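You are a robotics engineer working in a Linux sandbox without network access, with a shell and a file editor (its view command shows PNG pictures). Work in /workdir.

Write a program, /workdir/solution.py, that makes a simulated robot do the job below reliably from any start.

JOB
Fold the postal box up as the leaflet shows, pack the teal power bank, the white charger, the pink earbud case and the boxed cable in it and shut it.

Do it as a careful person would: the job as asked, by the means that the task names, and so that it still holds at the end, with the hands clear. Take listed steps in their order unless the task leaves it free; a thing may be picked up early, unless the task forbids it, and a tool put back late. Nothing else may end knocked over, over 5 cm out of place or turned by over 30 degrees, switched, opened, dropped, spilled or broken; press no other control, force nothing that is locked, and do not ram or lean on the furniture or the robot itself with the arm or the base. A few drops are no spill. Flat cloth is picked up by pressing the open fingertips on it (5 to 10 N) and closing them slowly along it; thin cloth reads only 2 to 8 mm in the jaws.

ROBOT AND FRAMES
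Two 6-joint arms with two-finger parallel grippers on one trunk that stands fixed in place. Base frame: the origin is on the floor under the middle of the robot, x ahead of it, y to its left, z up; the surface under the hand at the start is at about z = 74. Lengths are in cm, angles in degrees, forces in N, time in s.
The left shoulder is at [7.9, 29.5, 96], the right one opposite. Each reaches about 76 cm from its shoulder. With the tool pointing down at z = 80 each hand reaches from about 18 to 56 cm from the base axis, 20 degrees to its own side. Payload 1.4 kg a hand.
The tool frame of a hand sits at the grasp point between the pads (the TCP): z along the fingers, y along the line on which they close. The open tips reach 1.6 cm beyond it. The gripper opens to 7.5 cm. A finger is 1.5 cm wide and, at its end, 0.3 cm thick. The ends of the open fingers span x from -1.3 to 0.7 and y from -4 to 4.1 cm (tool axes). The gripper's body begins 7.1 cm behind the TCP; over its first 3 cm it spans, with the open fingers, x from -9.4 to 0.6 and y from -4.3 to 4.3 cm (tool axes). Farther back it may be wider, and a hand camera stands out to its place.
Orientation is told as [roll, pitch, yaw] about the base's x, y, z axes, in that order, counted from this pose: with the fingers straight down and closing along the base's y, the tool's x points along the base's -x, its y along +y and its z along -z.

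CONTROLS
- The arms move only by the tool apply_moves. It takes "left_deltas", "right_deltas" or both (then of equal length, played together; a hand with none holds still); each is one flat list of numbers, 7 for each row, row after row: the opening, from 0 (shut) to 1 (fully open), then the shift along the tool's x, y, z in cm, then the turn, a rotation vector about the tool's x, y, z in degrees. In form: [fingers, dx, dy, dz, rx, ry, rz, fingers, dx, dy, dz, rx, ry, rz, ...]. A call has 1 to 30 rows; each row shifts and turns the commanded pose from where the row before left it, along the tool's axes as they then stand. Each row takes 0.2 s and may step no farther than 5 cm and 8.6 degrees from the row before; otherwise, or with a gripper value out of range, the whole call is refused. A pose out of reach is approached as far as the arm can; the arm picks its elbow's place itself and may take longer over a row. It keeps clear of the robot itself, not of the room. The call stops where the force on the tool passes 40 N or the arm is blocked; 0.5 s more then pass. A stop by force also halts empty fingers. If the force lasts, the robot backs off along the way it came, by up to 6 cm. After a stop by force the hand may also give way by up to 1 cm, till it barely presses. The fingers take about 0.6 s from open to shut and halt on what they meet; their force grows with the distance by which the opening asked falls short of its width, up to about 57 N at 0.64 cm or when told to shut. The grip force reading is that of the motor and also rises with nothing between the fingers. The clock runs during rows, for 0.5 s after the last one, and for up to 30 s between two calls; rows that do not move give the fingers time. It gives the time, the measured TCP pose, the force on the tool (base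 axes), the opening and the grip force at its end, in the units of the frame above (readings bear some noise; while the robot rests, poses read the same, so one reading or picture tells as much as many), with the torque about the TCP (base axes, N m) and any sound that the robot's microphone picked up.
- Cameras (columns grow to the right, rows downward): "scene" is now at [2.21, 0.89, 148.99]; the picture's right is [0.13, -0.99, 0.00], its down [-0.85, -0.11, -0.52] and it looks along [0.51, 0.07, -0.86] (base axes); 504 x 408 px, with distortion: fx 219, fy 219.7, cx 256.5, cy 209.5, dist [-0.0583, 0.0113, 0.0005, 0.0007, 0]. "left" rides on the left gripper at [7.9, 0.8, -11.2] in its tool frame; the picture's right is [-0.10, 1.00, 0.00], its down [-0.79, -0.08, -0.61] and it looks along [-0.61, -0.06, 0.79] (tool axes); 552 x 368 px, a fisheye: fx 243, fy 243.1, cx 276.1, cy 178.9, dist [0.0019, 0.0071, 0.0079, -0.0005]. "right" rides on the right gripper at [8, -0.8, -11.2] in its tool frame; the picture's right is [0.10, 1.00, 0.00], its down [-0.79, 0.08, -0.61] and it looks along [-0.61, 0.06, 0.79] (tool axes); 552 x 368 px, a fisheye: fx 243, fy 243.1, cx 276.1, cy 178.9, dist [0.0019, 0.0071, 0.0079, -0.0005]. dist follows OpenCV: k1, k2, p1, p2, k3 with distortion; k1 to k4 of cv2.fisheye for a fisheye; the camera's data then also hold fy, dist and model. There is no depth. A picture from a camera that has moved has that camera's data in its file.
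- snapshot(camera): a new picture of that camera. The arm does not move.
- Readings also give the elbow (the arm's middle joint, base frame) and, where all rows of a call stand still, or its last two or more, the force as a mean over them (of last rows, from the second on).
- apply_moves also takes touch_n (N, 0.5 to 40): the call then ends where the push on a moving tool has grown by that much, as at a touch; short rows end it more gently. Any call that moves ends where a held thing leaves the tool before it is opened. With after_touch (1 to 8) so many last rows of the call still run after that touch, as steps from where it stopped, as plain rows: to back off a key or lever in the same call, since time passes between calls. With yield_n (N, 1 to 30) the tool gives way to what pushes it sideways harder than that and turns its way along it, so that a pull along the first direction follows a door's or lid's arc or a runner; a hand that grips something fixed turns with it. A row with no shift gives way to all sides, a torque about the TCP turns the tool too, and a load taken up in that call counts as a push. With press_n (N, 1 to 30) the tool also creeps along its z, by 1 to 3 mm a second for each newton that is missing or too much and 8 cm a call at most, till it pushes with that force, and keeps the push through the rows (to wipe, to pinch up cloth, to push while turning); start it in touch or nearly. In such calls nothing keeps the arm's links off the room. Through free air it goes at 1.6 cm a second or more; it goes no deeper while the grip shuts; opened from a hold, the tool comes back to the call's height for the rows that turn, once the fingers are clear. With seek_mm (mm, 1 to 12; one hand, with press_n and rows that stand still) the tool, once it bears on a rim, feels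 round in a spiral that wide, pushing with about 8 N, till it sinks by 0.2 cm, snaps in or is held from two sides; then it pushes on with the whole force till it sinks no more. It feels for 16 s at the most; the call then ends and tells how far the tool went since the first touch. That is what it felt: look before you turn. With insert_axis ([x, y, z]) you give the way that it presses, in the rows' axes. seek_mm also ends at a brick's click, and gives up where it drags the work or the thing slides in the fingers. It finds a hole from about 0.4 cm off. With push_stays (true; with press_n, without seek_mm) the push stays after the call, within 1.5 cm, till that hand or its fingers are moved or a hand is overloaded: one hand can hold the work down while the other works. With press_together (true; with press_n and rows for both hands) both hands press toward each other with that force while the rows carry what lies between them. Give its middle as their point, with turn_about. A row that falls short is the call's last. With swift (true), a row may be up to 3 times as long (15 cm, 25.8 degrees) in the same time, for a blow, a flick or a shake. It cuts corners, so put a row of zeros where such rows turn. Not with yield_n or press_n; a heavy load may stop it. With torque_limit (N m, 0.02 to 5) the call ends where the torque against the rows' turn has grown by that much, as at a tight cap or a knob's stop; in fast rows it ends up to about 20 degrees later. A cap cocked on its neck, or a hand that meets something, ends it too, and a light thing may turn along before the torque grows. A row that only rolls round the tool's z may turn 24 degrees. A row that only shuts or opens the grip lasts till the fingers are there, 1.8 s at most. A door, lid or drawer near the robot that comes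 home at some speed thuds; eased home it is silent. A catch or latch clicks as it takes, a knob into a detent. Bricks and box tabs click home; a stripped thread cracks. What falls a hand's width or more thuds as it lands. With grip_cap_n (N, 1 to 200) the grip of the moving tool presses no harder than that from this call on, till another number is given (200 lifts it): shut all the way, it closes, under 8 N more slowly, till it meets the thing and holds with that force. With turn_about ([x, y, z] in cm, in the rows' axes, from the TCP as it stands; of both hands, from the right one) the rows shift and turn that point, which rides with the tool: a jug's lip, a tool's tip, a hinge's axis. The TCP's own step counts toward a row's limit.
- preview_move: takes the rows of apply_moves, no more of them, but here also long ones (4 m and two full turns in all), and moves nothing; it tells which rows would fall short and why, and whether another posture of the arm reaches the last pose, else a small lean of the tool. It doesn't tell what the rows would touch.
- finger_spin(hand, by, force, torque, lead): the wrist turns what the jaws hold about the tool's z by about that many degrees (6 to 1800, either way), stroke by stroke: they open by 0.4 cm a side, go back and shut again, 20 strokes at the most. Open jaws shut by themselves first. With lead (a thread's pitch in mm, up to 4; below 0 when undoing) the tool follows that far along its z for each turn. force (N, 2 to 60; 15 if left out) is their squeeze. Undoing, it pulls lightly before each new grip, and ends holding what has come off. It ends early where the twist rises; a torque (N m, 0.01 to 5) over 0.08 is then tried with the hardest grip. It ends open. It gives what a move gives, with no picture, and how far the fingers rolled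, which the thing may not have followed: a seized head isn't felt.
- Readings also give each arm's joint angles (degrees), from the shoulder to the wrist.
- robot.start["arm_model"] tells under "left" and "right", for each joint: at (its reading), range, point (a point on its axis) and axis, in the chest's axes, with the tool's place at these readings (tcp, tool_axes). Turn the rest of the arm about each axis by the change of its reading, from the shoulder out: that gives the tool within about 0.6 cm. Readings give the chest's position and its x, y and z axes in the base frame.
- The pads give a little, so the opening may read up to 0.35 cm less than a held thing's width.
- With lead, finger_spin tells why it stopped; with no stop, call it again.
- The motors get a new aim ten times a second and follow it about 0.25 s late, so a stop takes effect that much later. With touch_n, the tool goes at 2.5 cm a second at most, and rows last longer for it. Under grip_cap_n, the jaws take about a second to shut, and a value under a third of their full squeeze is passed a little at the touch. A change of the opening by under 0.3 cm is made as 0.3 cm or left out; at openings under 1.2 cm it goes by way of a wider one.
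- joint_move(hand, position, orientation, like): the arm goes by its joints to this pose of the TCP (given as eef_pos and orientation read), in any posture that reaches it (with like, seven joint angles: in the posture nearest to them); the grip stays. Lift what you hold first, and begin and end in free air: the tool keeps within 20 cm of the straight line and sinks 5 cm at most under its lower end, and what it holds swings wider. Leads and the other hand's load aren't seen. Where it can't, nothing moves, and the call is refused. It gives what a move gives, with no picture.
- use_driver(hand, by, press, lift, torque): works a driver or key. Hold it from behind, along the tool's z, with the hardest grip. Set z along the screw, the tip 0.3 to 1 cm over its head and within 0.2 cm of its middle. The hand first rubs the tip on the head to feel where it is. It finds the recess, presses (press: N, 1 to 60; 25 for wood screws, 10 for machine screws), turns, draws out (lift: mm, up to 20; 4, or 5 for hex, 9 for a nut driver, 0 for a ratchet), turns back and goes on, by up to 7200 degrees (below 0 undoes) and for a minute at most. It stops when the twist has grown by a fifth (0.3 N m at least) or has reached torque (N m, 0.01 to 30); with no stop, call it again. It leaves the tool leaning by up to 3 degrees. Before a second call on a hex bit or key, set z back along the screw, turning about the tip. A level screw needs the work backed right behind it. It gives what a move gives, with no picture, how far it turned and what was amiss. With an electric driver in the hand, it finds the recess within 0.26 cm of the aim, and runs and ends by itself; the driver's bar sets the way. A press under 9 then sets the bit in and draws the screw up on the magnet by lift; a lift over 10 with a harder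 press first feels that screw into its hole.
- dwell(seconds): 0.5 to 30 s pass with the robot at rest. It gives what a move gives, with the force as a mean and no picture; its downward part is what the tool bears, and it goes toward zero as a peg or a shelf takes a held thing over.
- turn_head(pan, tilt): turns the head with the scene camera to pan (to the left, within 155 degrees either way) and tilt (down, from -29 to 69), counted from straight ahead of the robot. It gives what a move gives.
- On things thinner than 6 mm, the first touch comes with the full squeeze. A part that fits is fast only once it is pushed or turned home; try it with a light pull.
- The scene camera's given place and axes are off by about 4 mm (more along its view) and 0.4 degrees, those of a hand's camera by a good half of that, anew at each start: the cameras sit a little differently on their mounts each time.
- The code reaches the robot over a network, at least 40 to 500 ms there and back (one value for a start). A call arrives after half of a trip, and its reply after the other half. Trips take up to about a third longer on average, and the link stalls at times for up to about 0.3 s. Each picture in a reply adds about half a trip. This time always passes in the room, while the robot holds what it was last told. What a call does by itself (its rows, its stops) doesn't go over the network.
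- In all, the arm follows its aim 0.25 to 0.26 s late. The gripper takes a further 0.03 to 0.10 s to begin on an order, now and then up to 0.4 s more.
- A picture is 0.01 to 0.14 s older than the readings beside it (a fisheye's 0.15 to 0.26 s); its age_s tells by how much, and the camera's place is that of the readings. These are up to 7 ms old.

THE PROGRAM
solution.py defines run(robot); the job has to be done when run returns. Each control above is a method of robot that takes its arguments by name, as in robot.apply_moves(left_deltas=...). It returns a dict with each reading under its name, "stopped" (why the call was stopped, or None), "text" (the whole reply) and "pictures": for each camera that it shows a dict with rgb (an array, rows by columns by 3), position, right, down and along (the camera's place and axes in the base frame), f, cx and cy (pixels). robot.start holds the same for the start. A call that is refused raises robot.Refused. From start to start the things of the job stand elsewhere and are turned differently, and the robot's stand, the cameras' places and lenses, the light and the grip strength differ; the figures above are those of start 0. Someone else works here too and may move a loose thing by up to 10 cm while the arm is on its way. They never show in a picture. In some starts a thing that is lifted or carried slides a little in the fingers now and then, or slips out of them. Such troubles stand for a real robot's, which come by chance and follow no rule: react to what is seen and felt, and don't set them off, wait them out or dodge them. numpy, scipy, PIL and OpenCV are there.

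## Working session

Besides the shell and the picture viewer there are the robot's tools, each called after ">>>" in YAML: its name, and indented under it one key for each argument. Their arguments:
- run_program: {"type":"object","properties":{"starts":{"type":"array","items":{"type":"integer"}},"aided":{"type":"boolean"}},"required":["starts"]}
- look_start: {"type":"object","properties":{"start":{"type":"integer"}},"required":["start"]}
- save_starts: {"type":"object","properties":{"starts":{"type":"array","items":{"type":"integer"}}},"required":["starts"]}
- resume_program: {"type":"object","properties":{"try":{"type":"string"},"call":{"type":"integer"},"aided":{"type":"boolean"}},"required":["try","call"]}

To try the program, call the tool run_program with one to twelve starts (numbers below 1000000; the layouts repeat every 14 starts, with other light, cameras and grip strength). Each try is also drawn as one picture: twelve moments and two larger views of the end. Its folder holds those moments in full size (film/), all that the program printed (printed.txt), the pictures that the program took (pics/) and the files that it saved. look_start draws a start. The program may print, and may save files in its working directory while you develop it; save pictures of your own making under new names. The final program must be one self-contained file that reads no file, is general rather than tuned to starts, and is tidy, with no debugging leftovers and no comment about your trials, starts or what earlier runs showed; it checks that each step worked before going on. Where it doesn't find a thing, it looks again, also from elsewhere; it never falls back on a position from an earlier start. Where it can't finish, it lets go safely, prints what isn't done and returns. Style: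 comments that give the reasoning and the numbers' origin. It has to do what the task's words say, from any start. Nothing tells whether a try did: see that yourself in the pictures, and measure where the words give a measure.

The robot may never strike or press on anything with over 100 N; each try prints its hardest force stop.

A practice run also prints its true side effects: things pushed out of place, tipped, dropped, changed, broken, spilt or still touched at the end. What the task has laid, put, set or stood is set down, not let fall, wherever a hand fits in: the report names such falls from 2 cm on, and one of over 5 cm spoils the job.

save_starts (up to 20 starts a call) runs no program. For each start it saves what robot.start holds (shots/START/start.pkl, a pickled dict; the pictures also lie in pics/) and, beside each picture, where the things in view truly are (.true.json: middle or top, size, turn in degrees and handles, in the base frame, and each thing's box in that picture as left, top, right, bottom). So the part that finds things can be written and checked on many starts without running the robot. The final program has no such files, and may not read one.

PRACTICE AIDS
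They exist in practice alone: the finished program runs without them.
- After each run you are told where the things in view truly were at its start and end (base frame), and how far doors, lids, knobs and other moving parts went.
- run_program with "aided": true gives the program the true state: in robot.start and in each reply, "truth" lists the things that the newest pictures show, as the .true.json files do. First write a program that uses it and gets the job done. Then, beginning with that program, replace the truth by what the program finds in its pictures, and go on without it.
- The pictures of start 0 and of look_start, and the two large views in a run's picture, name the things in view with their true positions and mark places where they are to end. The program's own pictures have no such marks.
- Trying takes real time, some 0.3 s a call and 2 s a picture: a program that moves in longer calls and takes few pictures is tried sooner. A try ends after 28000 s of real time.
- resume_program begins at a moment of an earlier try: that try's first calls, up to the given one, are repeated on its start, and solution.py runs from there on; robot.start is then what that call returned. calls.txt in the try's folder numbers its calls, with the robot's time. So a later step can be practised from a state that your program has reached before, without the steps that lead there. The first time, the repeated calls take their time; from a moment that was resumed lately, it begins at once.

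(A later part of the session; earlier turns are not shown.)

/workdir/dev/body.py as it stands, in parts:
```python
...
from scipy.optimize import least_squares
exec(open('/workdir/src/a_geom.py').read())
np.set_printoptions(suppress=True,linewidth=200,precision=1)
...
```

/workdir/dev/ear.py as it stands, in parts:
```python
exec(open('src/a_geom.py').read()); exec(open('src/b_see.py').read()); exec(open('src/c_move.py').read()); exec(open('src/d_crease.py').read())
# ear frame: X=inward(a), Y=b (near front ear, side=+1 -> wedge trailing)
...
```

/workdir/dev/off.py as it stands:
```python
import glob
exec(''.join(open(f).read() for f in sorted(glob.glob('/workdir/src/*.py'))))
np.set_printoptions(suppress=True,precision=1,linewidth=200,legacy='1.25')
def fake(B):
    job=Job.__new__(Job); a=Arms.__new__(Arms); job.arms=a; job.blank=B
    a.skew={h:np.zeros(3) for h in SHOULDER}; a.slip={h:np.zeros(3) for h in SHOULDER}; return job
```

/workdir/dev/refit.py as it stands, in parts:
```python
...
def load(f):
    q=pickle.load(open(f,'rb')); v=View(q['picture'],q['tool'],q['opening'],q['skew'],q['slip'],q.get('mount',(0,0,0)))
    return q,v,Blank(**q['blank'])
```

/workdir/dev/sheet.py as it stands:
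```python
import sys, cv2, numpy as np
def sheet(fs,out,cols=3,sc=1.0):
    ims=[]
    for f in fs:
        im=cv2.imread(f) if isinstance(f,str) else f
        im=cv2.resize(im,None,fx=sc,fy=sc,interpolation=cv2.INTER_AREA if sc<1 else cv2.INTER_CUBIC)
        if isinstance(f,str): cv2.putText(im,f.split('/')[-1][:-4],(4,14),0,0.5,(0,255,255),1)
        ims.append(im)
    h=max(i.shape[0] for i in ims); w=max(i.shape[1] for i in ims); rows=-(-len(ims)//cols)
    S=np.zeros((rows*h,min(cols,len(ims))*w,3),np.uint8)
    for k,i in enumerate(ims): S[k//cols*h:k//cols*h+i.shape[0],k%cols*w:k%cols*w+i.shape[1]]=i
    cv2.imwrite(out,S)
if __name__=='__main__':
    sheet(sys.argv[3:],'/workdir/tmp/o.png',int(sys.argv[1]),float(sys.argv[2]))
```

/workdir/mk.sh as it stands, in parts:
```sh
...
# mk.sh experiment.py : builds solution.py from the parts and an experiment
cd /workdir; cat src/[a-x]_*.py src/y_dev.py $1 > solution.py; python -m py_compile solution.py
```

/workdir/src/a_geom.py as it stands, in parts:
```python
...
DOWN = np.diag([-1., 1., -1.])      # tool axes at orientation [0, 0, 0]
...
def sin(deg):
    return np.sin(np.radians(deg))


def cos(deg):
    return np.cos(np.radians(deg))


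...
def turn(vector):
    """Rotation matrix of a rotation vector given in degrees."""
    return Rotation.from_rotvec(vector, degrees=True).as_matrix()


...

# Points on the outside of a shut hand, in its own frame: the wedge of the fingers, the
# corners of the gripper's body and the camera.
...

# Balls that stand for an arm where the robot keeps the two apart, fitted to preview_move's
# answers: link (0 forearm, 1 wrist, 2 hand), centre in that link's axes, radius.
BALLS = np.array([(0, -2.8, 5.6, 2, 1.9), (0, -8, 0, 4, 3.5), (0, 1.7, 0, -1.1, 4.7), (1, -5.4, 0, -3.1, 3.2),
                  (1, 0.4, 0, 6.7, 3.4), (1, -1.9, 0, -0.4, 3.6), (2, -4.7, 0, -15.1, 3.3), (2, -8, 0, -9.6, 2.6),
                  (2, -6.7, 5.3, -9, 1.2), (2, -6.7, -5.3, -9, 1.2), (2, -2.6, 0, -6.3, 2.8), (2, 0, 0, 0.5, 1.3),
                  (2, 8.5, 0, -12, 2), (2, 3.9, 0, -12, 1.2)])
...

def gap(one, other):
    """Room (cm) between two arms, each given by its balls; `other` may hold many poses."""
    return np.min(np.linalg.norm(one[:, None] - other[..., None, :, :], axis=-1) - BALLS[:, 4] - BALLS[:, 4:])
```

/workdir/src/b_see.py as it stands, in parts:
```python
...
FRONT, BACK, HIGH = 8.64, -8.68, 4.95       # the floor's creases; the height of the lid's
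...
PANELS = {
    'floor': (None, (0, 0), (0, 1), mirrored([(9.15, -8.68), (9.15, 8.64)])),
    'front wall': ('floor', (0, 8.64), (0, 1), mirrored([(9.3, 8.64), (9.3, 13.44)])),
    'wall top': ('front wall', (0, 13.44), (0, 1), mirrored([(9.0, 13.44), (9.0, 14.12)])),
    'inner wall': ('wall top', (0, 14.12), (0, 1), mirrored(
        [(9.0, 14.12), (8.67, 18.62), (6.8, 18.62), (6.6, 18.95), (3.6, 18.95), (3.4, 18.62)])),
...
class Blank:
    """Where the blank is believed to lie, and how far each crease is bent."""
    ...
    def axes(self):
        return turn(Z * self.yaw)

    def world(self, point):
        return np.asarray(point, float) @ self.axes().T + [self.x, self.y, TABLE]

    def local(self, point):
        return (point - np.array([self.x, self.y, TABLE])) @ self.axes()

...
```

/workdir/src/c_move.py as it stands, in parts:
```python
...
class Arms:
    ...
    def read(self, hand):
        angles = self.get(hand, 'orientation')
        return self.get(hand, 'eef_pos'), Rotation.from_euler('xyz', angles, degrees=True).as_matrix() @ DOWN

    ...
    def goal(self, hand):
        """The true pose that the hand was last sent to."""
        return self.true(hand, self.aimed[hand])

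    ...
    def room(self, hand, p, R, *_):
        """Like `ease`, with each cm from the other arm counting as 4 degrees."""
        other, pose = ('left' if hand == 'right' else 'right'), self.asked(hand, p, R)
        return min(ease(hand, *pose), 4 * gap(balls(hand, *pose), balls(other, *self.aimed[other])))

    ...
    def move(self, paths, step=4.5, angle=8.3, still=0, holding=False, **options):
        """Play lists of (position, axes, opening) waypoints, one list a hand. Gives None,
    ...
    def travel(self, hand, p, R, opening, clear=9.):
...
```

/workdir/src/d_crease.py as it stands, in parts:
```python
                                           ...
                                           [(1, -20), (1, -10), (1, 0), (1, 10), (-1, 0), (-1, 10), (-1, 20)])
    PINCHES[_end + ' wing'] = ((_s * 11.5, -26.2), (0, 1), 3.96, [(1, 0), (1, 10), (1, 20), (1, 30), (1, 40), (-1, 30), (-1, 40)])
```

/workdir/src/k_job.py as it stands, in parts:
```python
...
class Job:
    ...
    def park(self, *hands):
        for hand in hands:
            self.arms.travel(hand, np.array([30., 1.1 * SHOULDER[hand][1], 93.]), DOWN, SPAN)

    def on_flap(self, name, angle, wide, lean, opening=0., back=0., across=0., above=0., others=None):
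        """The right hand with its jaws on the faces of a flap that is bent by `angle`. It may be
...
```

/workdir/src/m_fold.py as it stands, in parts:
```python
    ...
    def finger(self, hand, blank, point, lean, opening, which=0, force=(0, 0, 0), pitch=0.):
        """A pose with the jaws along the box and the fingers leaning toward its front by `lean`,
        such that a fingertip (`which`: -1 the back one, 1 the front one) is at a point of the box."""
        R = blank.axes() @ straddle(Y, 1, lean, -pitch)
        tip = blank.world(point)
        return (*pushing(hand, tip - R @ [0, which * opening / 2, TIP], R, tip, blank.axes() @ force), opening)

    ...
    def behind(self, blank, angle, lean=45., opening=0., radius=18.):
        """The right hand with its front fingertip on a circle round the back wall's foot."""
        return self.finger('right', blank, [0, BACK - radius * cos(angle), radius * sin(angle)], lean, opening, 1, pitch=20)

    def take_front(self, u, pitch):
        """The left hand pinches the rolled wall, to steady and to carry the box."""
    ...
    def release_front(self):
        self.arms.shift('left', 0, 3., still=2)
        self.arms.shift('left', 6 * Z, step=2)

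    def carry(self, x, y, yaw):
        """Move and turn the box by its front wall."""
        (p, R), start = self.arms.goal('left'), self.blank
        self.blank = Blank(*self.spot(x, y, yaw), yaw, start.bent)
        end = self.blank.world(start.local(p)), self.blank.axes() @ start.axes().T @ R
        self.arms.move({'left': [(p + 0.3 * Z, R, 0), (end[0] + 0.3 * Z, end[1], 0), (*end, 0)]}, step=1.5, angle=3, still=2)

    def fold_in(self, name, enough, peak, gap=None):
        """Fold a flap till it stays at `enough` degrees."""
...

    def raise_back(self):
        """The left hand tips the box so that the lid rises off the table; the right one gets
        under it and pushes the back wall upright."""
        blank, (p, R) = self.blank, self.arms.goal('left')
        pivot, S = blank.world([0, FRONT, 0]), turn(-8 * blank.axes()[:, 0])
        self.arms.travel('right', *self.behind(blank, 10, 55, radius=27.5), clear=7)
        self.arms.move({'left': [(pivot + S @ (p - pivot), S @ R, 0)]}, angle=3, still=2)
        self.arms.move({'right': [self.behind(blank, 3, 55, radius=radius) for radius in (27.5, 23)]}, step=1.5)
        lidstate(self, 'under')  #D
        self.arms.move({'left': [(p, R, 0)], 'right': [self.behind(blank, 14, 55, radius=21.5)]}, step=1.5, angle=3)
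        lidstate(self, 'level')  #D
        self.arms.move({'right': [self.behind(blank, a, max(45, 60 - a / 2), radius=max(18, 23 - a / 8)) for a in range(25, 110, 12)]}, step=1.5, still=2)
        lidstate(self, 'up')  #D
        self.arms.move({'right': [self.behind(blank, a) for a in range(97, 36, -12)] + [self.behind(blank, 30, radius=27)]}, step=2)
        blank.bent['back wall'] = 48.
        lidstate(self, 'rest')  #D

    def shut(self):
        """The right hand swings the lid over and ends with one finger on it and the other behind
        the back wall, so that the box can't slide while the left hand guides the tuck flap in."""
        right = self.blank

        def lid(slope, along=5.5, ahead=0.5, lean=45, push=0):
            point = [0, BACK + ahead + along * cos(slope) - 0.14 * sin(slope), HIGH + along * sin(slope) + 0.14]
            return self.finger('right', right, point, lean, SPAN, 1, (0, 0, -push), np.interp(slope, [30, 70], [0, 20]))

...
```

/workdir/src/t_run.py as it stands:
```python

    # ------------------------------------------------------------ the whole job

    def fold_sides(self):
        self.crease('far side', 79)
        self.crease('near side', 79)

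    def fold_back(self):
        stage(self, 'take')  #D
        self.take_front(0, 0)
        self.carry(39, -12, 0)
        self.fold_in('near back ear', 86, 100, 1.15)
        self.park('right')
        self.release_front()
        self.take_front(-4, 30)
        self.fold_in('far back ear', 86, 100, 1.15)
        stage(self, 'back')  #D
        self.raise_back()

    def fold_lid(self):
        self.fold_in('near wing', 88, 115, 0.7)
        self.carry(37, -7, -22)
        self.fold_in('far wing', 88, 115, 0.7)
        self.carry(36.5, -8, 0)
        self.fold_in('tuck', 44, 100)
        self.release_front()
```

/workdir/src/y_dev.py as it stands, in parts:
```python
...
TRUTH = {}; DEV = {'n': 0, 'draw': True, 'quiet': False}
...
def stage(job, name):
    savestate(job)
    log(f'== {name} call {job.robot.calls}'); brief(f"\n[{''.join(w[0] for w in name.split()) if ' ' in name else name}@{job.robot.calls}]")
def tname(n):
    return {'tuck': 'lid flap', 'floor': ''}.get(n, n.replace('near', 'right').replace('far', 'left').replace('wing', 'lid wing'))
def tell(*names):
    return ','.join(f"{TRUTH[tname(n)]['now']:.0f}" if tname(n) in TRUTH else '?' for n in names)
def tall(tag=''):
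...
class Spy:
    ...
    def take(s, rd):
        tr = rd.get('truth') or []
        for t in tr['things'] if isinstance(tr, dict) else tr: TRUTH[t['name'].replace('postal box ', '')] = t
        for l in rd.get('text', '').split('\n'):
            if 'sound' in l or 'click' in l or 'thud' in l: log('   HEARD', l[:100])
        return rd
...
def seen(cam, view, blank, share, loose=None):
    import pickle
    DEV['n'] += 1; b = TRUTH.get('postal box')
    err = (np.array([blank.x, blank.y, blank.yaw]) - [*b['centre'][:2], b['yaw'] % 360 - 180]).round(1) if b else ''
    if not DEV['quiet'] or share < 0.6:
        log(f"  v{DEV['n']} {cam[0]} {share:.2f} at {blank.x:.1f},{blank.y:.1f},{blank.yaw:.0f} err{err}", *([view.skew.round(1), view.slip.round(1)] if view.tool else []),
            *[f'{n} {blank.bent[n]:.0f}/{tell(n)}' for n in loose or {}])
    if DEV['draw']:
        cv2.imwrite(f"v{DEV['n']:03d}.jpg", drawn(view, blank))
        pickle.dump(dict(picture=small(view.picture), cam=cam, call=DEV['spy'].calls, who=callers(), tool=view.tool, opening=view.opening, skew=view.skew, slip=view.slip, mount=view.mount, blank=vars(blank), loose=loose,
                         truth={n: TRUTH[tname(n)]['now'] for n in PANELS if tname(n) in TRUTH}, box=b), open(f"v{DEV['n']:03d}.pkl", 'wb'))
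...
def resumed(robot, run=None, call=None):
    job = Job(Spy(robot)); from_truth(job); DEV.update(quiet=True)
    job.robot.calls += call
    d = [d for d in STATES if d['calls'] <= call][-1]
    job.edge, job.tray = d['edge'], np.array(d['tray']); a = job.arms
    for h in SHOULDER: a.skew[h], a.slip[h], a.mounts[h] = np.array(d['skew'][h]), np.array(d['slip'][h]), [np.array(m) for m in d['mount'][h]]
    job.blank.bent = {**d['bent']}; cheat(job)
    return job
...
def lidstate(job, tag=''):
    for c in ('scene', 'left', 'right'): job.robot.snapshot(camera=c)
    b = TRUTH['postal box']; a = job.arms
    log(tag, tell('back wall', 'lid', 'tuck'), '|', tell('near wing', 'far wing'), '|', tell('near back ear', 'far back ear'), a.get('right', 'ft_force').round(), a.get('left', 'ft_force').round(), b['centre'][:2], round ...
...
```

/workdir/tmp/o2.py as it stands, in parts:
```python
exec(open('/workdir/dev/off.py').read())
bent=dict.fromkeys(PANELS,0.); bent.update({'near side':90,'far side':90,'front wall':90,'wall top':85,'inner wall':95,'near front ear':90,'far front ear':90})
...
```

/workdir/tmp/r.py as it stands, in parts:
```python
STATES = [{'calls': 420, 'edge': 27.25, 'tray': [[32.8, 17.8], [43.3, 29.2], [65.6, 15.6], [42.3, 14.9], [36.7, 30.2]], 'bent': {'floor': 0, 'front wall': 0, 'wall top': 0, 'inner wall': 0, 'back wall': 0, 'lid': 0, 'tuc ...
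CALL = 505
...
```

```bash
cd /workdir && python - <<'P'
s=open('src/a_geom.py').read()
a=s.index("# Points on the outside of a shut hand"); b=s.index("# Balls that stand")
s=s[:a]+s[b:]
a=s.index("def gap(")
s=s[:a]+'''def gap(one, other):
    """Room (cm) between an arm's balls and the other arm's, the robot's table-high base and
    the arm's own post; the last two are fitted like the balls, but only to 2 cm."""
    x, y, z = one.T
    base = np.hypot(np.maximum(x - 16.8, 0), np.maximum(z - 86.6, 0))
    post = np.hypot(np.hypot(x - 3.8, abs(y) - 30), np.maximum(z - 96, 0)) - 7.3
    return np.min(np.c_[distance.cdist(one, other) - BALLS[:, 4], base - 1, post - 1] - BALLS[:, 4:])
'''
open('src/a_geom.py','w').write(s)
s=open('src/c_move.py').read()
s=s.replace("with each cm from the other arm counting as 4 degrees","with each cm from the robot's other parts counting as 4 degrees")
open('src/c_move.py','w').write(s)
s=open('src/m_fold.py').read()
a=s.index("    def raise_back"); b=s.index("    def shut")
s=s[:a]+'''    def raise_back(self):
        """The left hand tips the box so that the lid rises off the table; the right one gets
        under it and pushes the back wall upright. The tuck flap's edge would stick on the
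        finger, so this keeps its distance from the hinge till the lid is the steeper."""
        blank, (p, R) = self.blank, self.arms.goal('left')
        pivot, S = blank.world([0, FRONT, 0]), turn(-12 * blank.axes()[:, 0])
        self.arms.travel('right', *self.behind(blank, 10, 55, radius=27.5), clear=7)
        self.arms.move({'left': [(pivot + S @ (p - pivot), S @ R, 0)]}, angle=3, still=2)
        self.arms.move({'right': [self.behind(blank, 3, 55, radius=radius) for radius in (27.5, 22.5)]}, step=1.5)
        lidstate(self, 'under')  #D
        self.arms.move({'left': [(p, R, 0)], 'right': [self.behind(blank, 15, 55, radius=22.7)]}, step=1.5, angle=3)
        lidstate(self, 'level')  #D
        for angle, radius in ((30, 22.8), (45, 22.8), (57, 21), (69, 18), (80, 15), (92, 13), (103, 12)):
            self.arms.move({'right': [self.behind(blank, angle, np.interp(angle, [45, 80], [55, 45]), radius=radius)]}, step=1.5)
            lidstate(self, angle)  #D
        self.arms.move({'right': [self.behind(blank, a, radius=r) for a, r in ((85, 14), (65, 17), (45, 21), (30, 27))]}, step=2)
        blank.bent['back wall'] = 48.
        lidstate(self, 'rest')  #D

'''+s[b:]
open('src/m_fold.py','w').write(s)
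s=open('src/t_run.py').read()
s=s.replace("        self.fold_in('near wing'","        self.carry(38, -10, 14)\n        self.fold_in('near wing'").replace("carry(37, -7, -22)","carry(38, -9, -22)")
open('src/t_run.py','w').write(s)
s=open('src/y_dev.py').read()
s=s.replace("""        for t in tr['things'] if isinstance(tr, dict) else tr: TRUTH[t['name'].replace('postal box ', '')] = t
""","""        new = {t['name'].replace('postal box ', ''): t for t in (tr['things'] if isinstance(tr, dict) else tr)}
        for t in new.values(): t['call'] = getattr(s, 'calls', 0)
        TRUTH.update(new)
        if 'lid' in new and 'back wall' not in new and 'postal box' in TRUTH:
            b = TRUTH['postal box']; q = Blank(*b['centre'][:2], b['yaw'] % 360 - 180).local(np.array(new['lid']['centre'])); l = new['lid']['now']
            TRUTH['back wall'] = dict(now=np.degrees(np.arctan2(q[2] - b['centre'][2] + 74, BACK - q[1]) - np.arctan2(8.15 * sin(l), 4.81 + 8.15 * cos(l))), call=new['lid']['call'])
""")
s=s.replace("""f"{TRUTH[tname(n)]['now']:.0f}" if tname(n) in TRUTH""","""f"{TRUTH[tname(n)]['now']:.0f}" + '?' * (TRUTH[tname(n)]['call'] < DEV['spy'].calls - 3) if tname(n) in TRUTH""")
open('src/y_dev.py','w').write(s)
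P
cat > tmp/e.py <<'P'
def run(robot):
    DEV.update(loud=True, steps=False, maxstops=3, maxcalls=CALL + 300, peaks=True)
    job = resumed(robot, call=CALL); DEV['quiet'] = True
    job.arms.opening['left'] = 0.
    job.raise_back(); job.fold_lid()
P
./rs.sh runs/091_start9 638; sed -n 634,640p runs/091_start9/calls.txt; tail -3 runs/091_start9/calls.txt
```

```text
634 643.2 s snapshot
635 644.5 s dwell
636 644.6 s snapshot
637 645.0 s snapshot
638 645.2 s snapshot
639 649.8 s apply_moves
640 651.5 s apply_moves
668 676.8 s snapshot
669 677.0 s snapshot
670 678.0 s apply_moves
```

>>> resume_program:
  try: "091_start9"
  call: 638
  aided: true

```text
start 9: the program crashed; ended at 779 s after 203 calls; force stops 0; side effects: return box front is still touched; return box inner is still touched; picture: runs/093_start9/film.png
truly, at the start (base frame, cm): postal box middle [44.7, -12.9, 74.1], turned 174.0 degrees; teal power bank middle [60.9, 16.0, 75.7], turned 163.0 degrees; postal box inside top [44.7, -13.1, 74.3], turned 174.0 degrees; white charger middle [53.3, 18.3, 75.7], turned 163.0 degrees; pink earbud case middle [46.2, 20.6, 75.7], turned 163.0 degrees; boxed cable middle [38.6, 23.0, 75.6], turned 163.0 degrees; postal box right side middle [33.2, -11.7, 74.1], turned to 0.0 degrees (shut 90.0, open 0.0); postal box right front ear middle [34.4, -0.5, 74.1], turned to -0.0 degrees (shut 90.0, open 0.0); work tray middle [49.8, 19.9, 74.3], turned 163.0 degrees; postal box right back ear middle [32.1, -22.7, 74.1], turned to 0.0 degrees (shut 90.0, open 0.0); postal box front wall middle [45.9, -1.9, 74.1], turned to -0.0 degrees (shut 90.0, open 0.0); postal box wall top middle [46.2, 0.8, 74.1], turned to -0.0 degrees (shut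 90.0, open 0.0); postal box inner wall middle [46.5, 3.5, 74.1], turned to 0.0 degrees (shut 90.0, open 0.0); postal box back wall middle [43.6, -23.9, 74.1], turned to -0.0 degrees (shut 90.0, open 0.0); postal box right lid wing middle [31.9, -33.6, 74.1], turned to 0.0 degrees (shut 90.0, open 0.0); postal box left side middle [56.2, -14.1, 74.1], turned to 0.0 degrees (shut 90.0, open 0.0)
truly, at the end (base frame, cm): postal box middle [39.5, -9.1, 74.4], turned -163.0 degrees; teal power bank middle [60.9, 16.0, 75.7], turned 163.0 degrees; postal box inside top [39.5, -9.2, 74.5], turned -163.0 degrees; white charger middle [53.3, 18.3, 75.7], turned 163.0 degrees; pink earbud case middle [46.2, 20.6, 75.7], turned 163.0 degrees; boxed cable middle [38.6, 23.0, 75.6], turned 163.0 degrees; postal box right front ear middle [31.2, -3.0, 77.0], turned to 89.8 degrees (shut 90.0, open 0.0); postal box front wall middle [37.0, -0.9, 77.1], turned to 90.4 degrees (shut 90.0, open 0.0); postal box inner wall middle [37.2, -1.5, 77.2], turned to 100.4 degrees (shut 90.0, open 0.0); postal box wall top middle [37.1, -1.3, 79.5], turned to 80.1 degrees (shut 90.0, open 0.0); postal box right side middle [30.8, -11.8, 76.8], turned to 90.3 degrees (shut 90.0, open 0.0); postal box right lid wing middle [35.5, -28.7, 82.4], turned to 65.9 degrees (shut 90.0, open 0.0); postal box lid flap middle [46.8, -33.3, 88.8], turned to -1.2 degrees (shut 90.0, open 0.0); postal box lid middle [44.9, -27.0, 81.1], turned to 40.7 degrees (shut 90.0, open 0.0); postal box left side middle [48.2, -6.5, 76.8], turned to 90.8 degrees (shut 90.0, open 0.0); postal box right back ear middle [35.8, -18.9, 76.5], turned to 90.5 degrees (shut 90.0, open 0.0)
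truly, parts that move: postal box right side turns from 90 (shut) to 0 (open) degrees: 0 at the start, 0 to 90.8 on the way, 90.3 at the end; postal box right front ear turns from 90 (shut) to 0 (open) degrees: -0 at the start, -0 to 89.9 on the way, 89.8 at the end; postal box right back ear turns from 90 (shut) to 0 (open) degrees: 0 at the start, -0.4 to 170.4 on the way, 90.5 at the end; postal box front wall turns from 90 (shut) to 0 (open) degrees: -0 at the start, -0 to 90.5 on the way, 90.4 at the end; postal box wall top turns from 90 (shut) to 0 (open) degrees: -0 at the start, -0 to 81.5 on the way, 80.1 at the end; postal box inner wall turns from 90 (shut) to 0 (open) degrees: 0 at the start, 0 to 102 on the way, 100.4 at the end; postal box back wall turns from 90 (shut) to 0 (open) degrees: -0 at the start, -0.4 to 39.6 on the way, 11.5 at the end; postal box right lid wing turns from 90 (shut) to 0 (open) degrees: 0 at the start, 0 to 123.6 on the way, 65.9 at the end
ng call 686
near wing 0 to 115 (-1, 30) 4
  v1 r 0.56 at 37.7,-10.6,13 err[-0.3 -0.3 -0.1] [1.  1.2 0.6] [ 0.1 -0.3  0.4] near wing 0/0
  peak 113,35,20 [-2.  0. -2.] 0.2
hem near wing (-1, 30) 15
  v3 r 0.45 at 37.8,-10.7,13 err[-0.3 -0.5  0.1] [1.6 1.2 0.5] [ 0.1 -0.3  0.3] near wing 60/60
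   [3.4 2.9] 60,35,12 [-0. -1.  0.] 2.8
   [-1.2  2.9] 80,36,10 [-3.  1.  0.] 2.8
   [-2.4  2.2] 87,36,5 [-3.  0.  2.] 2.2
   [-2.4  0.7] 88,33,2 [-2.  0.  0.] 0.7
   [-2.4  7.5] 86,34,14 [-2.  2. -1.] 7.4
   [-2.4  7.5  5. ] 60,41,10 [ 1. -0. -0.] 7.4
hem near wing (-1, 30) 39
  v5 r 0.47 at 39.0,-9.9,16 err[-0.2 -0.5 -0.4] [1.3 1.  0.4] [ 0.1 -0.3  0.1] near wing 60/60
   [3.4 2.9] 60,41,9 [-0.  0.  1.] 2.8
   [-1.2  2.9] 97,44,6 [-3. -1.  1.] 2.8
   [-2.4  2.2] 102,47,1 [-4. -2.  2.] 2.2
   [-2.4  0.4] 124,46,-1 [-3. -2.  2.] 0.7
   [-2.4  7.5] 94,48,14 [-3. -1. -1.] 7.4
   [-2.4  7.5  5. ] 66,41,9 [ 1. -1. -0.] 7.5
  v6 r 0.60 at 39.5,-9.7,17 err[ 0.2 -0.4  0.3] [0.7 1.  0.4] [ 0.1 -0.3 -0.2] near wing 66/66
hem near wing (-1, 30) 39
  v7 r 0.41 at 39.0,-10.2,15 err[-0.3 -0.9 -0.9] [1.  0.7 0.5] [ 0.1 -0.2 -0.1] near wing 66/66
   [3.4 2.9] 66,41,9 [-0. -0. -0.] 2.8
   [-1.2  2.9] 94,42,7 [-4. -1. -0.] 2.8
   [-2.4  2.2] 97,43,3 [-4. -1.  1.] 2.2
   [-2.4  0. ] 73,44,1 [-2. -2.  0.] 0.0
   [-2.4  7.5] 73,48,16 [-3. -1. -2.] 7.5
   [-2.4  7.5  5. ] 66,41,9 [ 1. -0.  0.] 7.5
hem near wing (-1, 30) 39
  v9 r 0.48 at 39.2,-9.7,16 err[-0.1 -0.4 -0.3] [1.2 0.1 0.6] [ 0.1 -0.2 -0. ] near wing 66/66
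   [3.4 2.9] 66,41,9 [-0.  0.  1.] 2.9
   [-1.2  2.9] 98,44,6 [-3. -1.  0.] 2.9
   [-2.4  2.2] 100,47,2 [-5. -0. -0.] 2.2
   [-2.4  0. ] 80,49,-1 [-4. -1.  2.] 0.0
   [-2.4  7.5] 80,56,12 [-2. -2. -0.] 7.5
   [-2.4  7.5  5. ] 66,41,8 [ 1. -0. -0.] 7.5
  v10 r 0.49 at 40.2,-9.2,18 err[ 0.7 -0.2  0.7] [0.2 0.3 0.6] [ 0.1 -0.2 -0.3] near wing 66/66
Traceback (most recent call last):
  File "solution.py", line 1483, in run
    job.raise_back(); job.fold_lid()
                      ~~~~~~~~~~~~^^
  File "solution.py", line 1333, in fold_lid
    self.fold_in('near wing', 88, 115, 0.7)
    ~~~~~~~~~~~~^^^^^^^^^^^^^^^^^^^^^^^^^^^
  File "solution.py", line 1192, in fold_in
    raise Trouble(f'the {name} does not stay in')
<run_path>.Trouble: the near wing does not stay in
```

```bash
cd /workdir && head -16 runs/093_start9/printed.txt; python dev/sheet.py 3 0.8 runs/093_start9/v00[1-6].jpg
```

```text
under 14,-1,0 | 0,0 | 91?,92? [ 0. -2.  0.] [-0. -1.  3.] [39.3, -11.5] 0 9
level 10,11,2 | 0,0 | 91?,92? [ 2. -3.  0.] [-1.  3.  3.] [39.6, -11.6] 0 1
30 19,14,3 | 0,0 | 91?,92? [ 1. -2. -1.] [-1.  3.  3.] [39.6, -11.6] 0 1
45 33,14,2 | 0,0 | 91?,92? [ 0. -2. -1.] [0. 3. 3.] [39.6, -11.6] 0 1
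57 43,20,2 | 0,0 | 91?,92? [ 1. -4.  4.] [-1.  2.  3.] [39.6, -11.6] 0 1
69 12,76,2 | 0,0 | 91?,92? [ 0. -2.  4.] [0. 2. 3.] [39.6, -11.6] 0 1
80 35,66,1 | 0,0 | 91?,92? [ 1. -2. -0.] [-1.  1.  2.] [39.6, -11.6] 0 1
92 40,77,1 | 0,0 | 91?,92? [ 0. -1.  1.] [-2.  2.  2.] [39.6, -11.6] 0 1
103 37,93,0 | 0,0? | 91,92? [ 1. -1.  1.] [-1.  3.  3.] [39.6, -11.6] 0 1
rest 14,42,1 | 0,0? | 91,92? [-0.  0. -1.] [-0.  2.  4.] [39.6, -11.6] 0 1
   STOP carry<fold_lid<run left hand OOR: row 7 (row 7: the arm would meet the robot's body; short by 0.3 cm and 0.0 degrees)
== near wing call 686
near wing 0 to 115 (-1, 30) 4
  v1 r 0.56 at 37.7,-10.6,13 err[-0.3 -0.3 -0.1] [1.  1.2 0.6] [ 0.1 -0.3  0.4] near wing 0/0
  peak 113,35,20 [-2.  0. -2.] 0.2
hem near wing (-1, 30) 15
```

View /workdir/tmp/o.png

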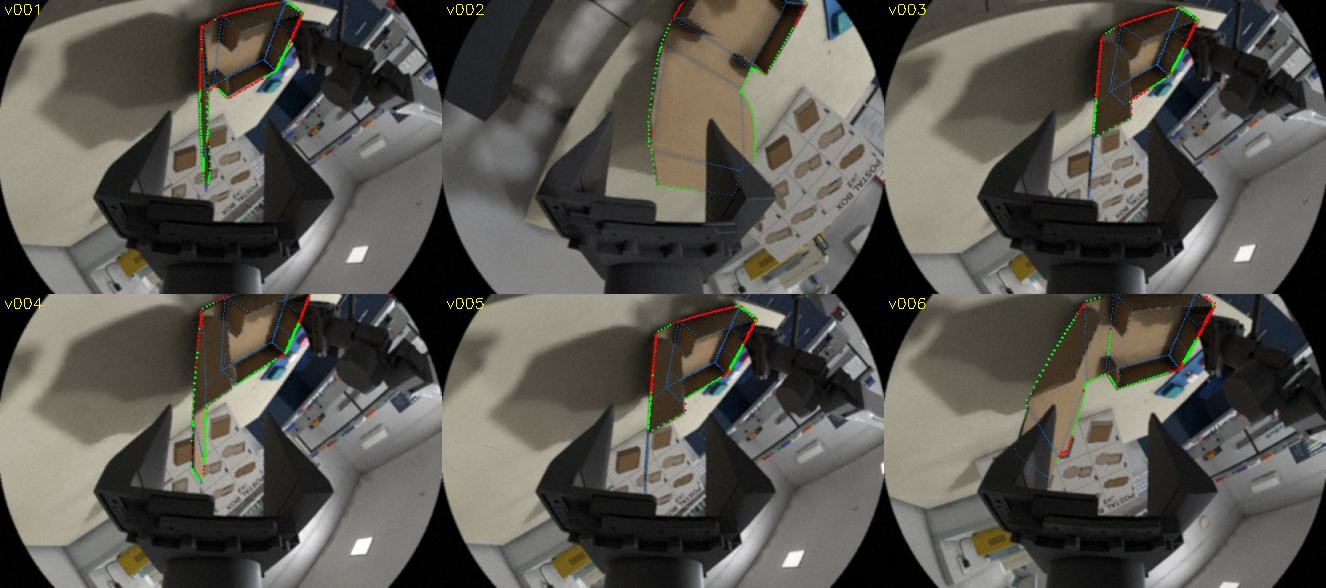

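```bash
cd /workdir && cat > tmp/o.py <<'P'
exec(open('/workdir/dev/off.py').read())
import os,itertools; os.chdir('/tmp')
bent=dict.fromkeys(PANELS,0.); bent.update({'near side':90,'far side':90,'front wall':90,'wall top':85,'inner wall':95,'near front ear':90,'far front ear':90,'back wall':40,'lid':8})
A=np.arange(0,171,10)
def spans(job,n,way):
    F=[job.on_flap(n,a,*way) for a in A]
    r=np.array([job.arms.room('right',*f) for f in F])
    def top(i):
        if job.arms.room('right',*job.on_flap(n,A[i],*way,back=4.5))<3: return 0
        ok=np.minimum.accumulate(r[i:])>4
        return A[i:][ok].max(initial=0)
    return top(0),top(6)
for bx in [(x,y,w) for x in (39,44) for y in (-9,) for w in (25,12,0,-12,-25,-40)]:
    B=Blank(*bx,bent); job=fake(B)
    L=job.finger('left',B,[-2,FRONT-.35,2],0,0,pitch=15)
    job.arms.aimed={'left':L[:2],'right':(np.array([30,-35,95.]),DOWN)}
    out=[round(job.arms.room('left',*L[:2]))]
    for n in ('near wing','far wing'):
        S={w:spans(job,n,w) for w in [(1,0),(1,15),(1,30),(1,45),(-1,30),(-1,45)]}
        out+=['|']+[f'{w[0]*max(w[1],1)}:{a}/{b}' for w,(a,b) in S.items() if a>60 or b>120]
    print(bx,*out)
P
time python tmp/o.py
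```

```text
(39, -9, 25) 13 | -30:110/110 -45:110/110 |
(39, -9, 12) 16 | -30:130/130 |
(39, -9, 0) 22 | 30:0/140 45:0/130 -30:0/140 -45:0/130 |
(39, -9, -12) 30 | 15:0/170 30:0/170 45:0/140 | 1:110/110
(39, -9, -25) 41 | 15:0/170 30:0/170 45:0/170 | 1:120/120 15:0/140 30:0/150
(39, -9, -40) 51 | | 1:140/140 15:150/150 30:0/150
(44, -9, 25) 33 | -30:100/100 -45:100/100 |
(44, -9, 12) 36 | -30:120/120 -45:110/110 |
(44, -9, 0) 42 | 30:0/130 -30:130/130 |
(44, -9, -12) 48 | 15:0/170 30:0/150 45:0/130 |
(44, -9, -25) 46 | 1:0/170 15:0/170 30:0/170 45:0/150 | 1:120/120 15:0/140
(44, -9, -40) 41 | 15:0/170 30:0/170 45:0/170 | 1:150/150 15:160/160 30:0/160
real	0m2.751s
user	0m2.805s
sys	0m0.084s
```

```bash
cd /workdir && sed -i '/^for bx in/,$d' tmp/o.py && cat >> tmp/o.py <<'P'
A=np.arange(0,176,5)
def spans(job,n,way):
    r=np.array([job.arms.room('right',*job.on_flap(n,a,*way)) for a in A])
    def top(i):
        if job.arms.room('right',*job.on_flap(n,A[i],*way,back=4.5))<3: return 0
        return A[i:][np.minimum.accumulate(r[i:])>4].max(initial=0)
    return top(0),top(12)
for lid in (40,50,62):
  for bx in [(x,y,w) for x,y in ((41,-5),(41,-11),(44,-11)) for w in (-35,-47)]:
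    B=Blank(*bx,{**bent,'back wall':lid-8}); job=fake(B)
    L=job.finger('left',B,[-2,FRONT-.35,2],0,0,pitch=15)
    job.arms.aimed={'left':L[:2],'right':(np.array([30,-35,95.]),DOWN)}
    out=[round(job.arms.room('left',*L[:2]))]
    for n in ('near wing','far wing'):
        S={w:spans(job,n,w) for w in [(1,5),(1,15),(1,25),(1,35),(1,45)]}
        out+=['|']+[f'{w[0]*max(w[1],1)}:{a}/{b}' for w,(a,b) in S.items() if a>60 or b>120]
    print(lid,bx,*out)
P
time python tmp/o.py
```

```text
40 (41, -5, -35) 54 | 45:0/175 | 5:150/150 15:155/155 25:150/150 35:0/150 45:0/155
40 (41, -5, -47) 50 | | 5:130/130 15:135/135 25:145/145 35:150/150 45:0/150
40 (41, -11, -35) 46 | | 5:130/130 15:140/140 25:0/150 35:0/145
40 (41, -11, -47) 41 | | 5:140/140 15:135/135 25:135/135 35:0/140 45:0/150
40 (44, -11, -35) 38 | 25:0/175 35:0/175 45:0/175 | 5:135/135 15:145/145 25:0/155 35:0/155
40 (44, -11, -47) 24 | 45:0/175 | 5:155/155 15:145/145 25:145/145 35:0/150 45:0/155
50 (41, -5, -35) 54 | 15:0/175 25:0/175 35:0/175 45:0/175 | 5:155/155 15:165/165 25:170/170 35:0/170
50 (41, -5, -47) 50 | 15:0/175 25:0/175 35:0/175 45:0/175 | 5:170/170 15:165/165 25:170/170 35:165/165 45:0/160
50 (41, -11, -35) 46 | 25:0/175 35:0/175 45:0/175 | 5:140/140 15:150/150 25:0/160
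50 (41, -11, -47) 41 | 35:0/175 45:0/175 | 5:160/160 15:160/160 25:160/160 35:0/160
50 (44, -11, -35) 38 | 5:0/175 15:0/175 25:0/175 35:0/175 45:0/175 | 5:140/140 15:150/150 25:0/160
50 (44, -11, -47) 24 | 15:0/175 25:0/175 35:0/175 45:0/175 | 5:160/160 15:170/170 25:165/165 35:0/165
62 (41, -5, -35) 54 | 5:175/175 15:175/175 25:175/175 35:175/175 | 5:165/165 15:170/170
62 (41, -5, -47) 50 | 5:175/175 15:175/175 25:175/175 35:175/175 | 5:175/175 15:175/175 25:175/175 35:175/0
62 (41, -11, -35) 46 | 5:0/175 15:0/175 25:175/175 35:175/175 45:0/175 | 5:150/150 15:160/160
62 (41, -11, -47) 41 | 5:175/175 15:175/175 25:175/175 35:175/175 | 5:170/170 15:175/175 25:175/175
62 (44, -11, -35) 38 | 5:175/175 15:175/175 25:175/175 35:175/175 45:0/125 | 5:150/150 15:160/160
62 (44, -11, -47) 24 | 5:175/175 15:175/175 25:175/175 35:175/175 | 5:170/170 15:175/175 25:175/175
real	0m5.783s
user	0m5.923s
sys	0m0.052s
```

```bash
cd /workdir && python - <<'P'
s=open('src/m_fold.py').read()
a=s.index("        for angle, radius in ((30, 22.8)"); b=s.index("        blank.bent['back wall'] = 48.")
s=s[:a]+'''        arc = [self.behind(blank, angle, np.interp(angle, [45, 80], [55, 45]), radius=22.7) for angle in range(28, 109, 10)]
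        self.arms.move({'right': arc}, step=2, still=2)
        lidstate(self, 'up')  #D
        self.arms.move({'right': arc[::-1] + [self.behind(blank, 28, 55, radius=28)]}, step=2.5)
'''+s[b:]
s=s.replace("""under it and pushes the back wall upright. The tuck flap's edge would stick on the
        finger, so this keeps its distance from the hinge till the lid is the steeper.""","""under it and pushes the back wall upright. The finger keeps its distance from the hinge,
        for it would catch in the tuck flap's crease and buckle the lid if it slid.""")
open('src/m_fold.py','w').write(s)
s=open('src/d_crease.py').read()
s=s.replace("[(1, 0), (1, 10), (1, 20), (1, 30), (1, 40), (-1, 30), (-1, 40)]","[(1, 25), (1, 35), (1, 45), (-1, 30)]")
open('src/d_crease.py','w').write(s)
s=open('src/t_run.py').read()
a=s.index("    def fold_back")
s=s[:a]+'''    def fold_back(self):
        stage(self, 'take')  #D
        self.take_front(-4, 30)
        self.fold_in('far back ear', 86, 100, 1.15)
        self.park('right')
        self.release_front()
        self.take_front(0, 5)
        self.carry(39, -12, 0)
        self.fold_in('near back ear', 86, 100, 1.15)
        stage(self, 'back')  #D
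        self.raise_back()

    def fold_lid(self):
        self.carry(40, -9, 12)
        self.fold_in('near wing', 50, 115)
        self.carry(41, -6, -45)
        self.fold_in('far wing', 84, 168)
        self.fold_in('near wing', 84, 168)
        self.carry(36.5, -8, 0)
        self.fold_in('tuck', 44, 100)
        self.release_front()
'''
open('src/t_run.py','w').write(s)
P
cat > tmp/e.py <<'P'
def run(robot):
    DEV.update(loud=True, steps=False, maxstops=3, maxcalls=CALL + 220, peaks=True)
    job = resumed(robot, call=CALL); DEV['quiet'] = True; DEV['share'] = 0
    job.arms.opening['left'] = 0.
    job.park('right'); job.release_front(); job.take_front(0, 5)
    job.raise_back(); job.fold_lid(); lidstate(job)
P
sed -i "s/or share < 0.6:/or share < DEV.get('share', 0.6):/" src/y_dev.py
./rs.sh runs/091_start9 638
```

```text
(no output)
```

>>> resume_program:
  try: "091_start9"
  call: 638
  aided: true

```text
start 9: the program crashed; ended at 808 s after 171 calls; force stops 0; side effects: return box front is still touched; return box inner is still touched; picture: runs/094_start9/film.png
truly, at the start (base frame, cm): postal box middle [44.7, -12.9, 74.1], turned 174.0 degrees; teal power bank middle [60.9, 16.0, 75.7], turned 163.0 degrees; postal box inside top [44.7, -13.1, 74.3], turned 174.0 degrees; white charger middle [53.3, 18.3, 75.7], turned 163.0 degrees; pink earbud case middle [46.2, 20.6, 75.7], turned 163.0 degrees; boxed cable middle [38.6, 23.0, 75.6], turned 163.0 degrees; postal box right side middle [33.2, -11.7, 74.1], turned to 0.0 degrees (shut 90.0, open 0.0); postal box right front ear middle [34.4, -0.5, 74.1], turned to -0.0 degrees (shut 90.0, open 0.0); work tray middle [49.8, 19.9, 74.3], turned 163.0 degrees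; postal box right back ear middle [32.1, -22.7, 74.1], turned to 0.0 degrees (shut 90.0, open 0.0); postal box front wall middle [45.9, -1.9, 74.1], turned to -0.0 degrees (shut 90.0, open 0.0); postal box wall top middle [46.2, 0.8, 74.1], turned to -0.0 degrees (shut 90.0, open 0.0); postal box inner wall middle [46.5, 3.5, 74.1], turned to 0.0 degrees (shut 90.0, open 0.0); postal box back wall middle [43.6, -23.9, 74.1], turned to -0.0 degrees (shut 90.0, open 0.0); postal box right lid wing middle [31.9, -33.6, 74.1], turned to 0.0 degrees (shut 90.0, open 0.0); postal box left side middle [56.2, -14.1, 74.1], turned to 0.0 degrees (shut 90.0, open 0.0)
truly, at the end (base frame, cm): postal box middle [41.5, -5.6, 74.3], turned 143.0 degrees; teal power bank middle [60.9, 16.0, 75.7], turned 163.0 degrees; postal box inside top [41.4, -5.7, 74.5], turned 143.0 degrees; white charger middle [53.3, 18.3, 75.7], turned 163.0 degrees; pink earbud case middle [46.2, 20.6, 75.7], turned 163.0 degrees; boxed cable middle [38.6, 23.0, 75.6], turned 163.0 degrees; postal box inner wall middle [46.3, 0.8, 77.1], turned to 102.5 degrees (shut 90.0, open 0.0); postal box front wall middle [46.7, 1.3, 76.9], turned to 90.0 degrees (shut 90.0, open 0.0); postal box wall top middle [46.4, 1.0, 79.4], turned to 78.0 degrees (shut 90.0, open 0.0); postal box right front ear middle [41.5, 4.8, 76.9], turned to 89.6 degrees (shut 90.0, open 0.0); postal box left lid wing middle [35.8, -28.2, 77.8], turned to 74.7 degrees (shut 90.0, open 0.0); postal box right side middle [34.2, -0.1, 76.7], turned to 90.2 degrees (shut 90.0, open 0.0); postal box left side middle [48.7, -11.1, 76.7], turned to 90.7 degrees (shut 90.0, open 0.0); postal box lid flap middle [22.5, -30.6, 77.8], turned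 to 1.1 degrees (shut 90.0, open 0.0); postal box lid middle [28.5, -22.7, 76.0], turned to 6.4 degrees (shut 90.0, open 0.0); postal box right back ear middle [31.3, -8.3, 76.5], turned to 90.3 degrees (shut 90.0, open 0.0)
truly, parts that move: postal box right side turns from 90 (shut) to 0 (open) degrees: 0 at the start, 0 to 90.6 on the way, 90.2 at the end; postal box right front ear turns from 90 (shut) to 0 (open) degrees: -0 at the start, -0 to 89.9 on the way, 89.6 at the end; postal box right back ear turns from 90 (shut) to 0 (open) degrees: 0 at the start, 0 to 90.7 on the way, 90.3 at the end; postal box front wall turns from 90 (shut) to 0 (open) degrees: -0 at the start, -0 to 90.5 on the way, 90 at the end; postal box wall top turns from 90 (shut) to 0 (open) degrees: -0 at the start, -0 to 79.5 on the way, 78 at the end; postal box inner wall turns from 90 (shut) to 0 (open) degrees: 0 at the start, 0 to 103.4 on the way, 102.5 at the end; postal box back wall turns from 90 (shut) to 0 (open) degrees: -0 at the start, -0 to 3.8 on the way, 3.8 at the end; postal box right lid wing turns from 90 (shut) to 0 (open) degrees: 0 at the start, 0 to 111.9 on the way, 58.5 at the end
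under 13,-1,0 | 0,0 | 90,91? [ 0. -1. -0.] [ 1. -1.  2.] [39.2, -11.0] 0 9
level 10,10,2 | 0,0 | 90?,91? [ 1. -4. -0.] [-1.  3.  1.] [39.5, -11.2] -1 1
up 90,23,2 | 0,0 | 90?,91? [ 0. -1.  2.] [-1.  2.  1.] [39.4, -11.3] -1 1
rest 35,7,2 | 0?,0? | 90,91 [-2.  1.  0.] [-0.  2.  2.] [39.4, -11.3] -1 1
== near wing call 671
near wing 0 to 115 (-1, 30) 5
  peak 112,4,36 [-1.  2. -2.] 0.2
   STOP carry<fold_lid<run left hand OOR: row 19 (row 19: the arm can't take that pose from this posture; short by 0.6 cm and 3.0 degrees
== far wing call 695
far wing 0 to 142 (1, 35) 3
   STOP settle<twist<fold_in right hand OOR: row 1 (row 1: joint 4 at its end ; short by 0.6 cm and 0.0 degrees)
  peak 140,13,22 [1. 1. 3.] 0.2
far wing 75 to 130 (1, 45) 3
  peak 130,19,8 [-2. -2.  4.] 0.2
far wing 75 to 118 (1, 45) 3
  peak 118,12,6 [ 0. -0.  2.] 0.2
far wing 75 to 113 (1, 45) 4
  peak 112,14,4 [-1. -1.  2.] 0.2
far wing 75 to 116 (1, 45) 3
  peak 116,14,-0 [-2. -2.  5.] 0.2
Traceback (most recent call last):
  File "solution.py", line 1485, in run
    job.raise_back(); job.fold_lid(); lidstate(job)
                      ~~~~~~~~~~~~^^
  File "solution.py", line 1335, in fold_lid
    self.fold_in('far wing', 84, 168)
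    ~~~~~~~~~~~~^^^^^^^^^^^^^^^^^^^^^
  File "solution.py", line 1192, in fold_in
    raise Trouble(f'the {name} does not stay in')
<run_path>.Trouble: the far wing does not stay in
```

```bash
cd /workdir && python - <<'P'
import pickle,glob
for f in sorted(glob.glob('runs/094_start9/v*.pkl')):
    d=pickle.load(open(f,'rb')); t=d['truth']; print(f[-8:],d['call'],d['who'][:3],{k:round(t[k]) for k in ('back wall','lid','tuck','near wing','far wing')},d['box']['centre'],d['box']['yaw'],d['box']['tilt'])
P
python dev/sheet.py 3 0.8 runs/094_start9/v00[2-7].jpg
```

```text
v001.pkl 649 ['align', 'take_front', 'run'] {'back wall': 0, 'lid': 0, 'tuck': 0, 'near wing': 0, 'far wing': 0} [39.3, -12.0, 74.1] 180.0 0
v002.pkl 676 ['look', 'peer', 'twist'] {'back wall': 35, 'lid': 7, 'tuck': 1, 'near wing': 0, 'far wing': 0} [39.7, -8.8, 74.3] -170.0 1
v003.pkl 692 ['look', 'peer', 'twist'] {'back wall': 35, 'lid': 4, 'tuck': -2, 'near wing': 59, 'far wing': 0} [39.5, -8.9, 74.3] -171.0 1
v004.pkl 700 ['look', 'peer', 'twist'] {'back wall': 32, 'lid': 5, 'tuck': -2, 'near wing': 59, 'far wing': 0} [41.2, -5.8, 74.4] 142.0 1
v005.pkl 716 ['look', 'peer', 'twist'] {'back wall': 20, 'lid': 6, 'tuck': -1, 'near wing': 59, 'far wing': 75} [41.4, -5.7, 74.3] 143.0 1
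v006.pkl 725 ['look', 'peer', 'twist'] {'back wall': 21, 'lid': 6, 'tuck': -1, 'near wing': 59, 'far wing': 75} [41.3, -5.7, 74.3] 142.0 1
v007.pkl 740 ['look', 'peer', 'twist'] {'back wall': 12, 'lid': 6, 'tuck': -1, 'near wing': 59, 'far wing': 75} [41.5, -5.6, 74.3] 143.0 1
v008.pkl 747 ['look', 'peer', 'twist'] {'back wall': 12, 'lid': 6, 'tuck': -1, 'near wing': 59, 'far wing': 75} [41.4, -5.6, 74.3] 143.0 1
v009.pkl 763 ['look', 'peer', 'twist'] {'back wall': 9, 'lid': 7, 'tuck': 1, 'near wing': 59, 'far wing': 75} [41.4, -5.7, 74.3] 143.0 1
v010.pkl 770 ['look', 'peer', 'twist'] {'back wall': 9, 'lid': 7, 'tuck': 1, 'near wing': 59, 'far wing': 75} [41.4, -5.7, 74.3] 143.0 1
v011.pkl 785 ['look', 'peer', 'twist'] {'back wall': 7, 'lid': 8, 'tuck': 1, 'near wing': 59, 'far wing': 75} [41.5, -5.6, 74.3] 143.0 1
v012.pkl 792 ['look', 'peer', 'twist'] {'back wall': 7, 'lid': 8, 'tuck': 1, 'near wing': 59, 'far wing': 75} [41.5, -5.6, 74.3] 143.0 1
v013.pkl 807 ['look', 'peer', 'twist'] {'back wall': 4, 'lid': 6, 'tuck': 1, 'near wing': 58, 'far wing': 75} [41.5, -5.6, 74.3] 143.0 1
```

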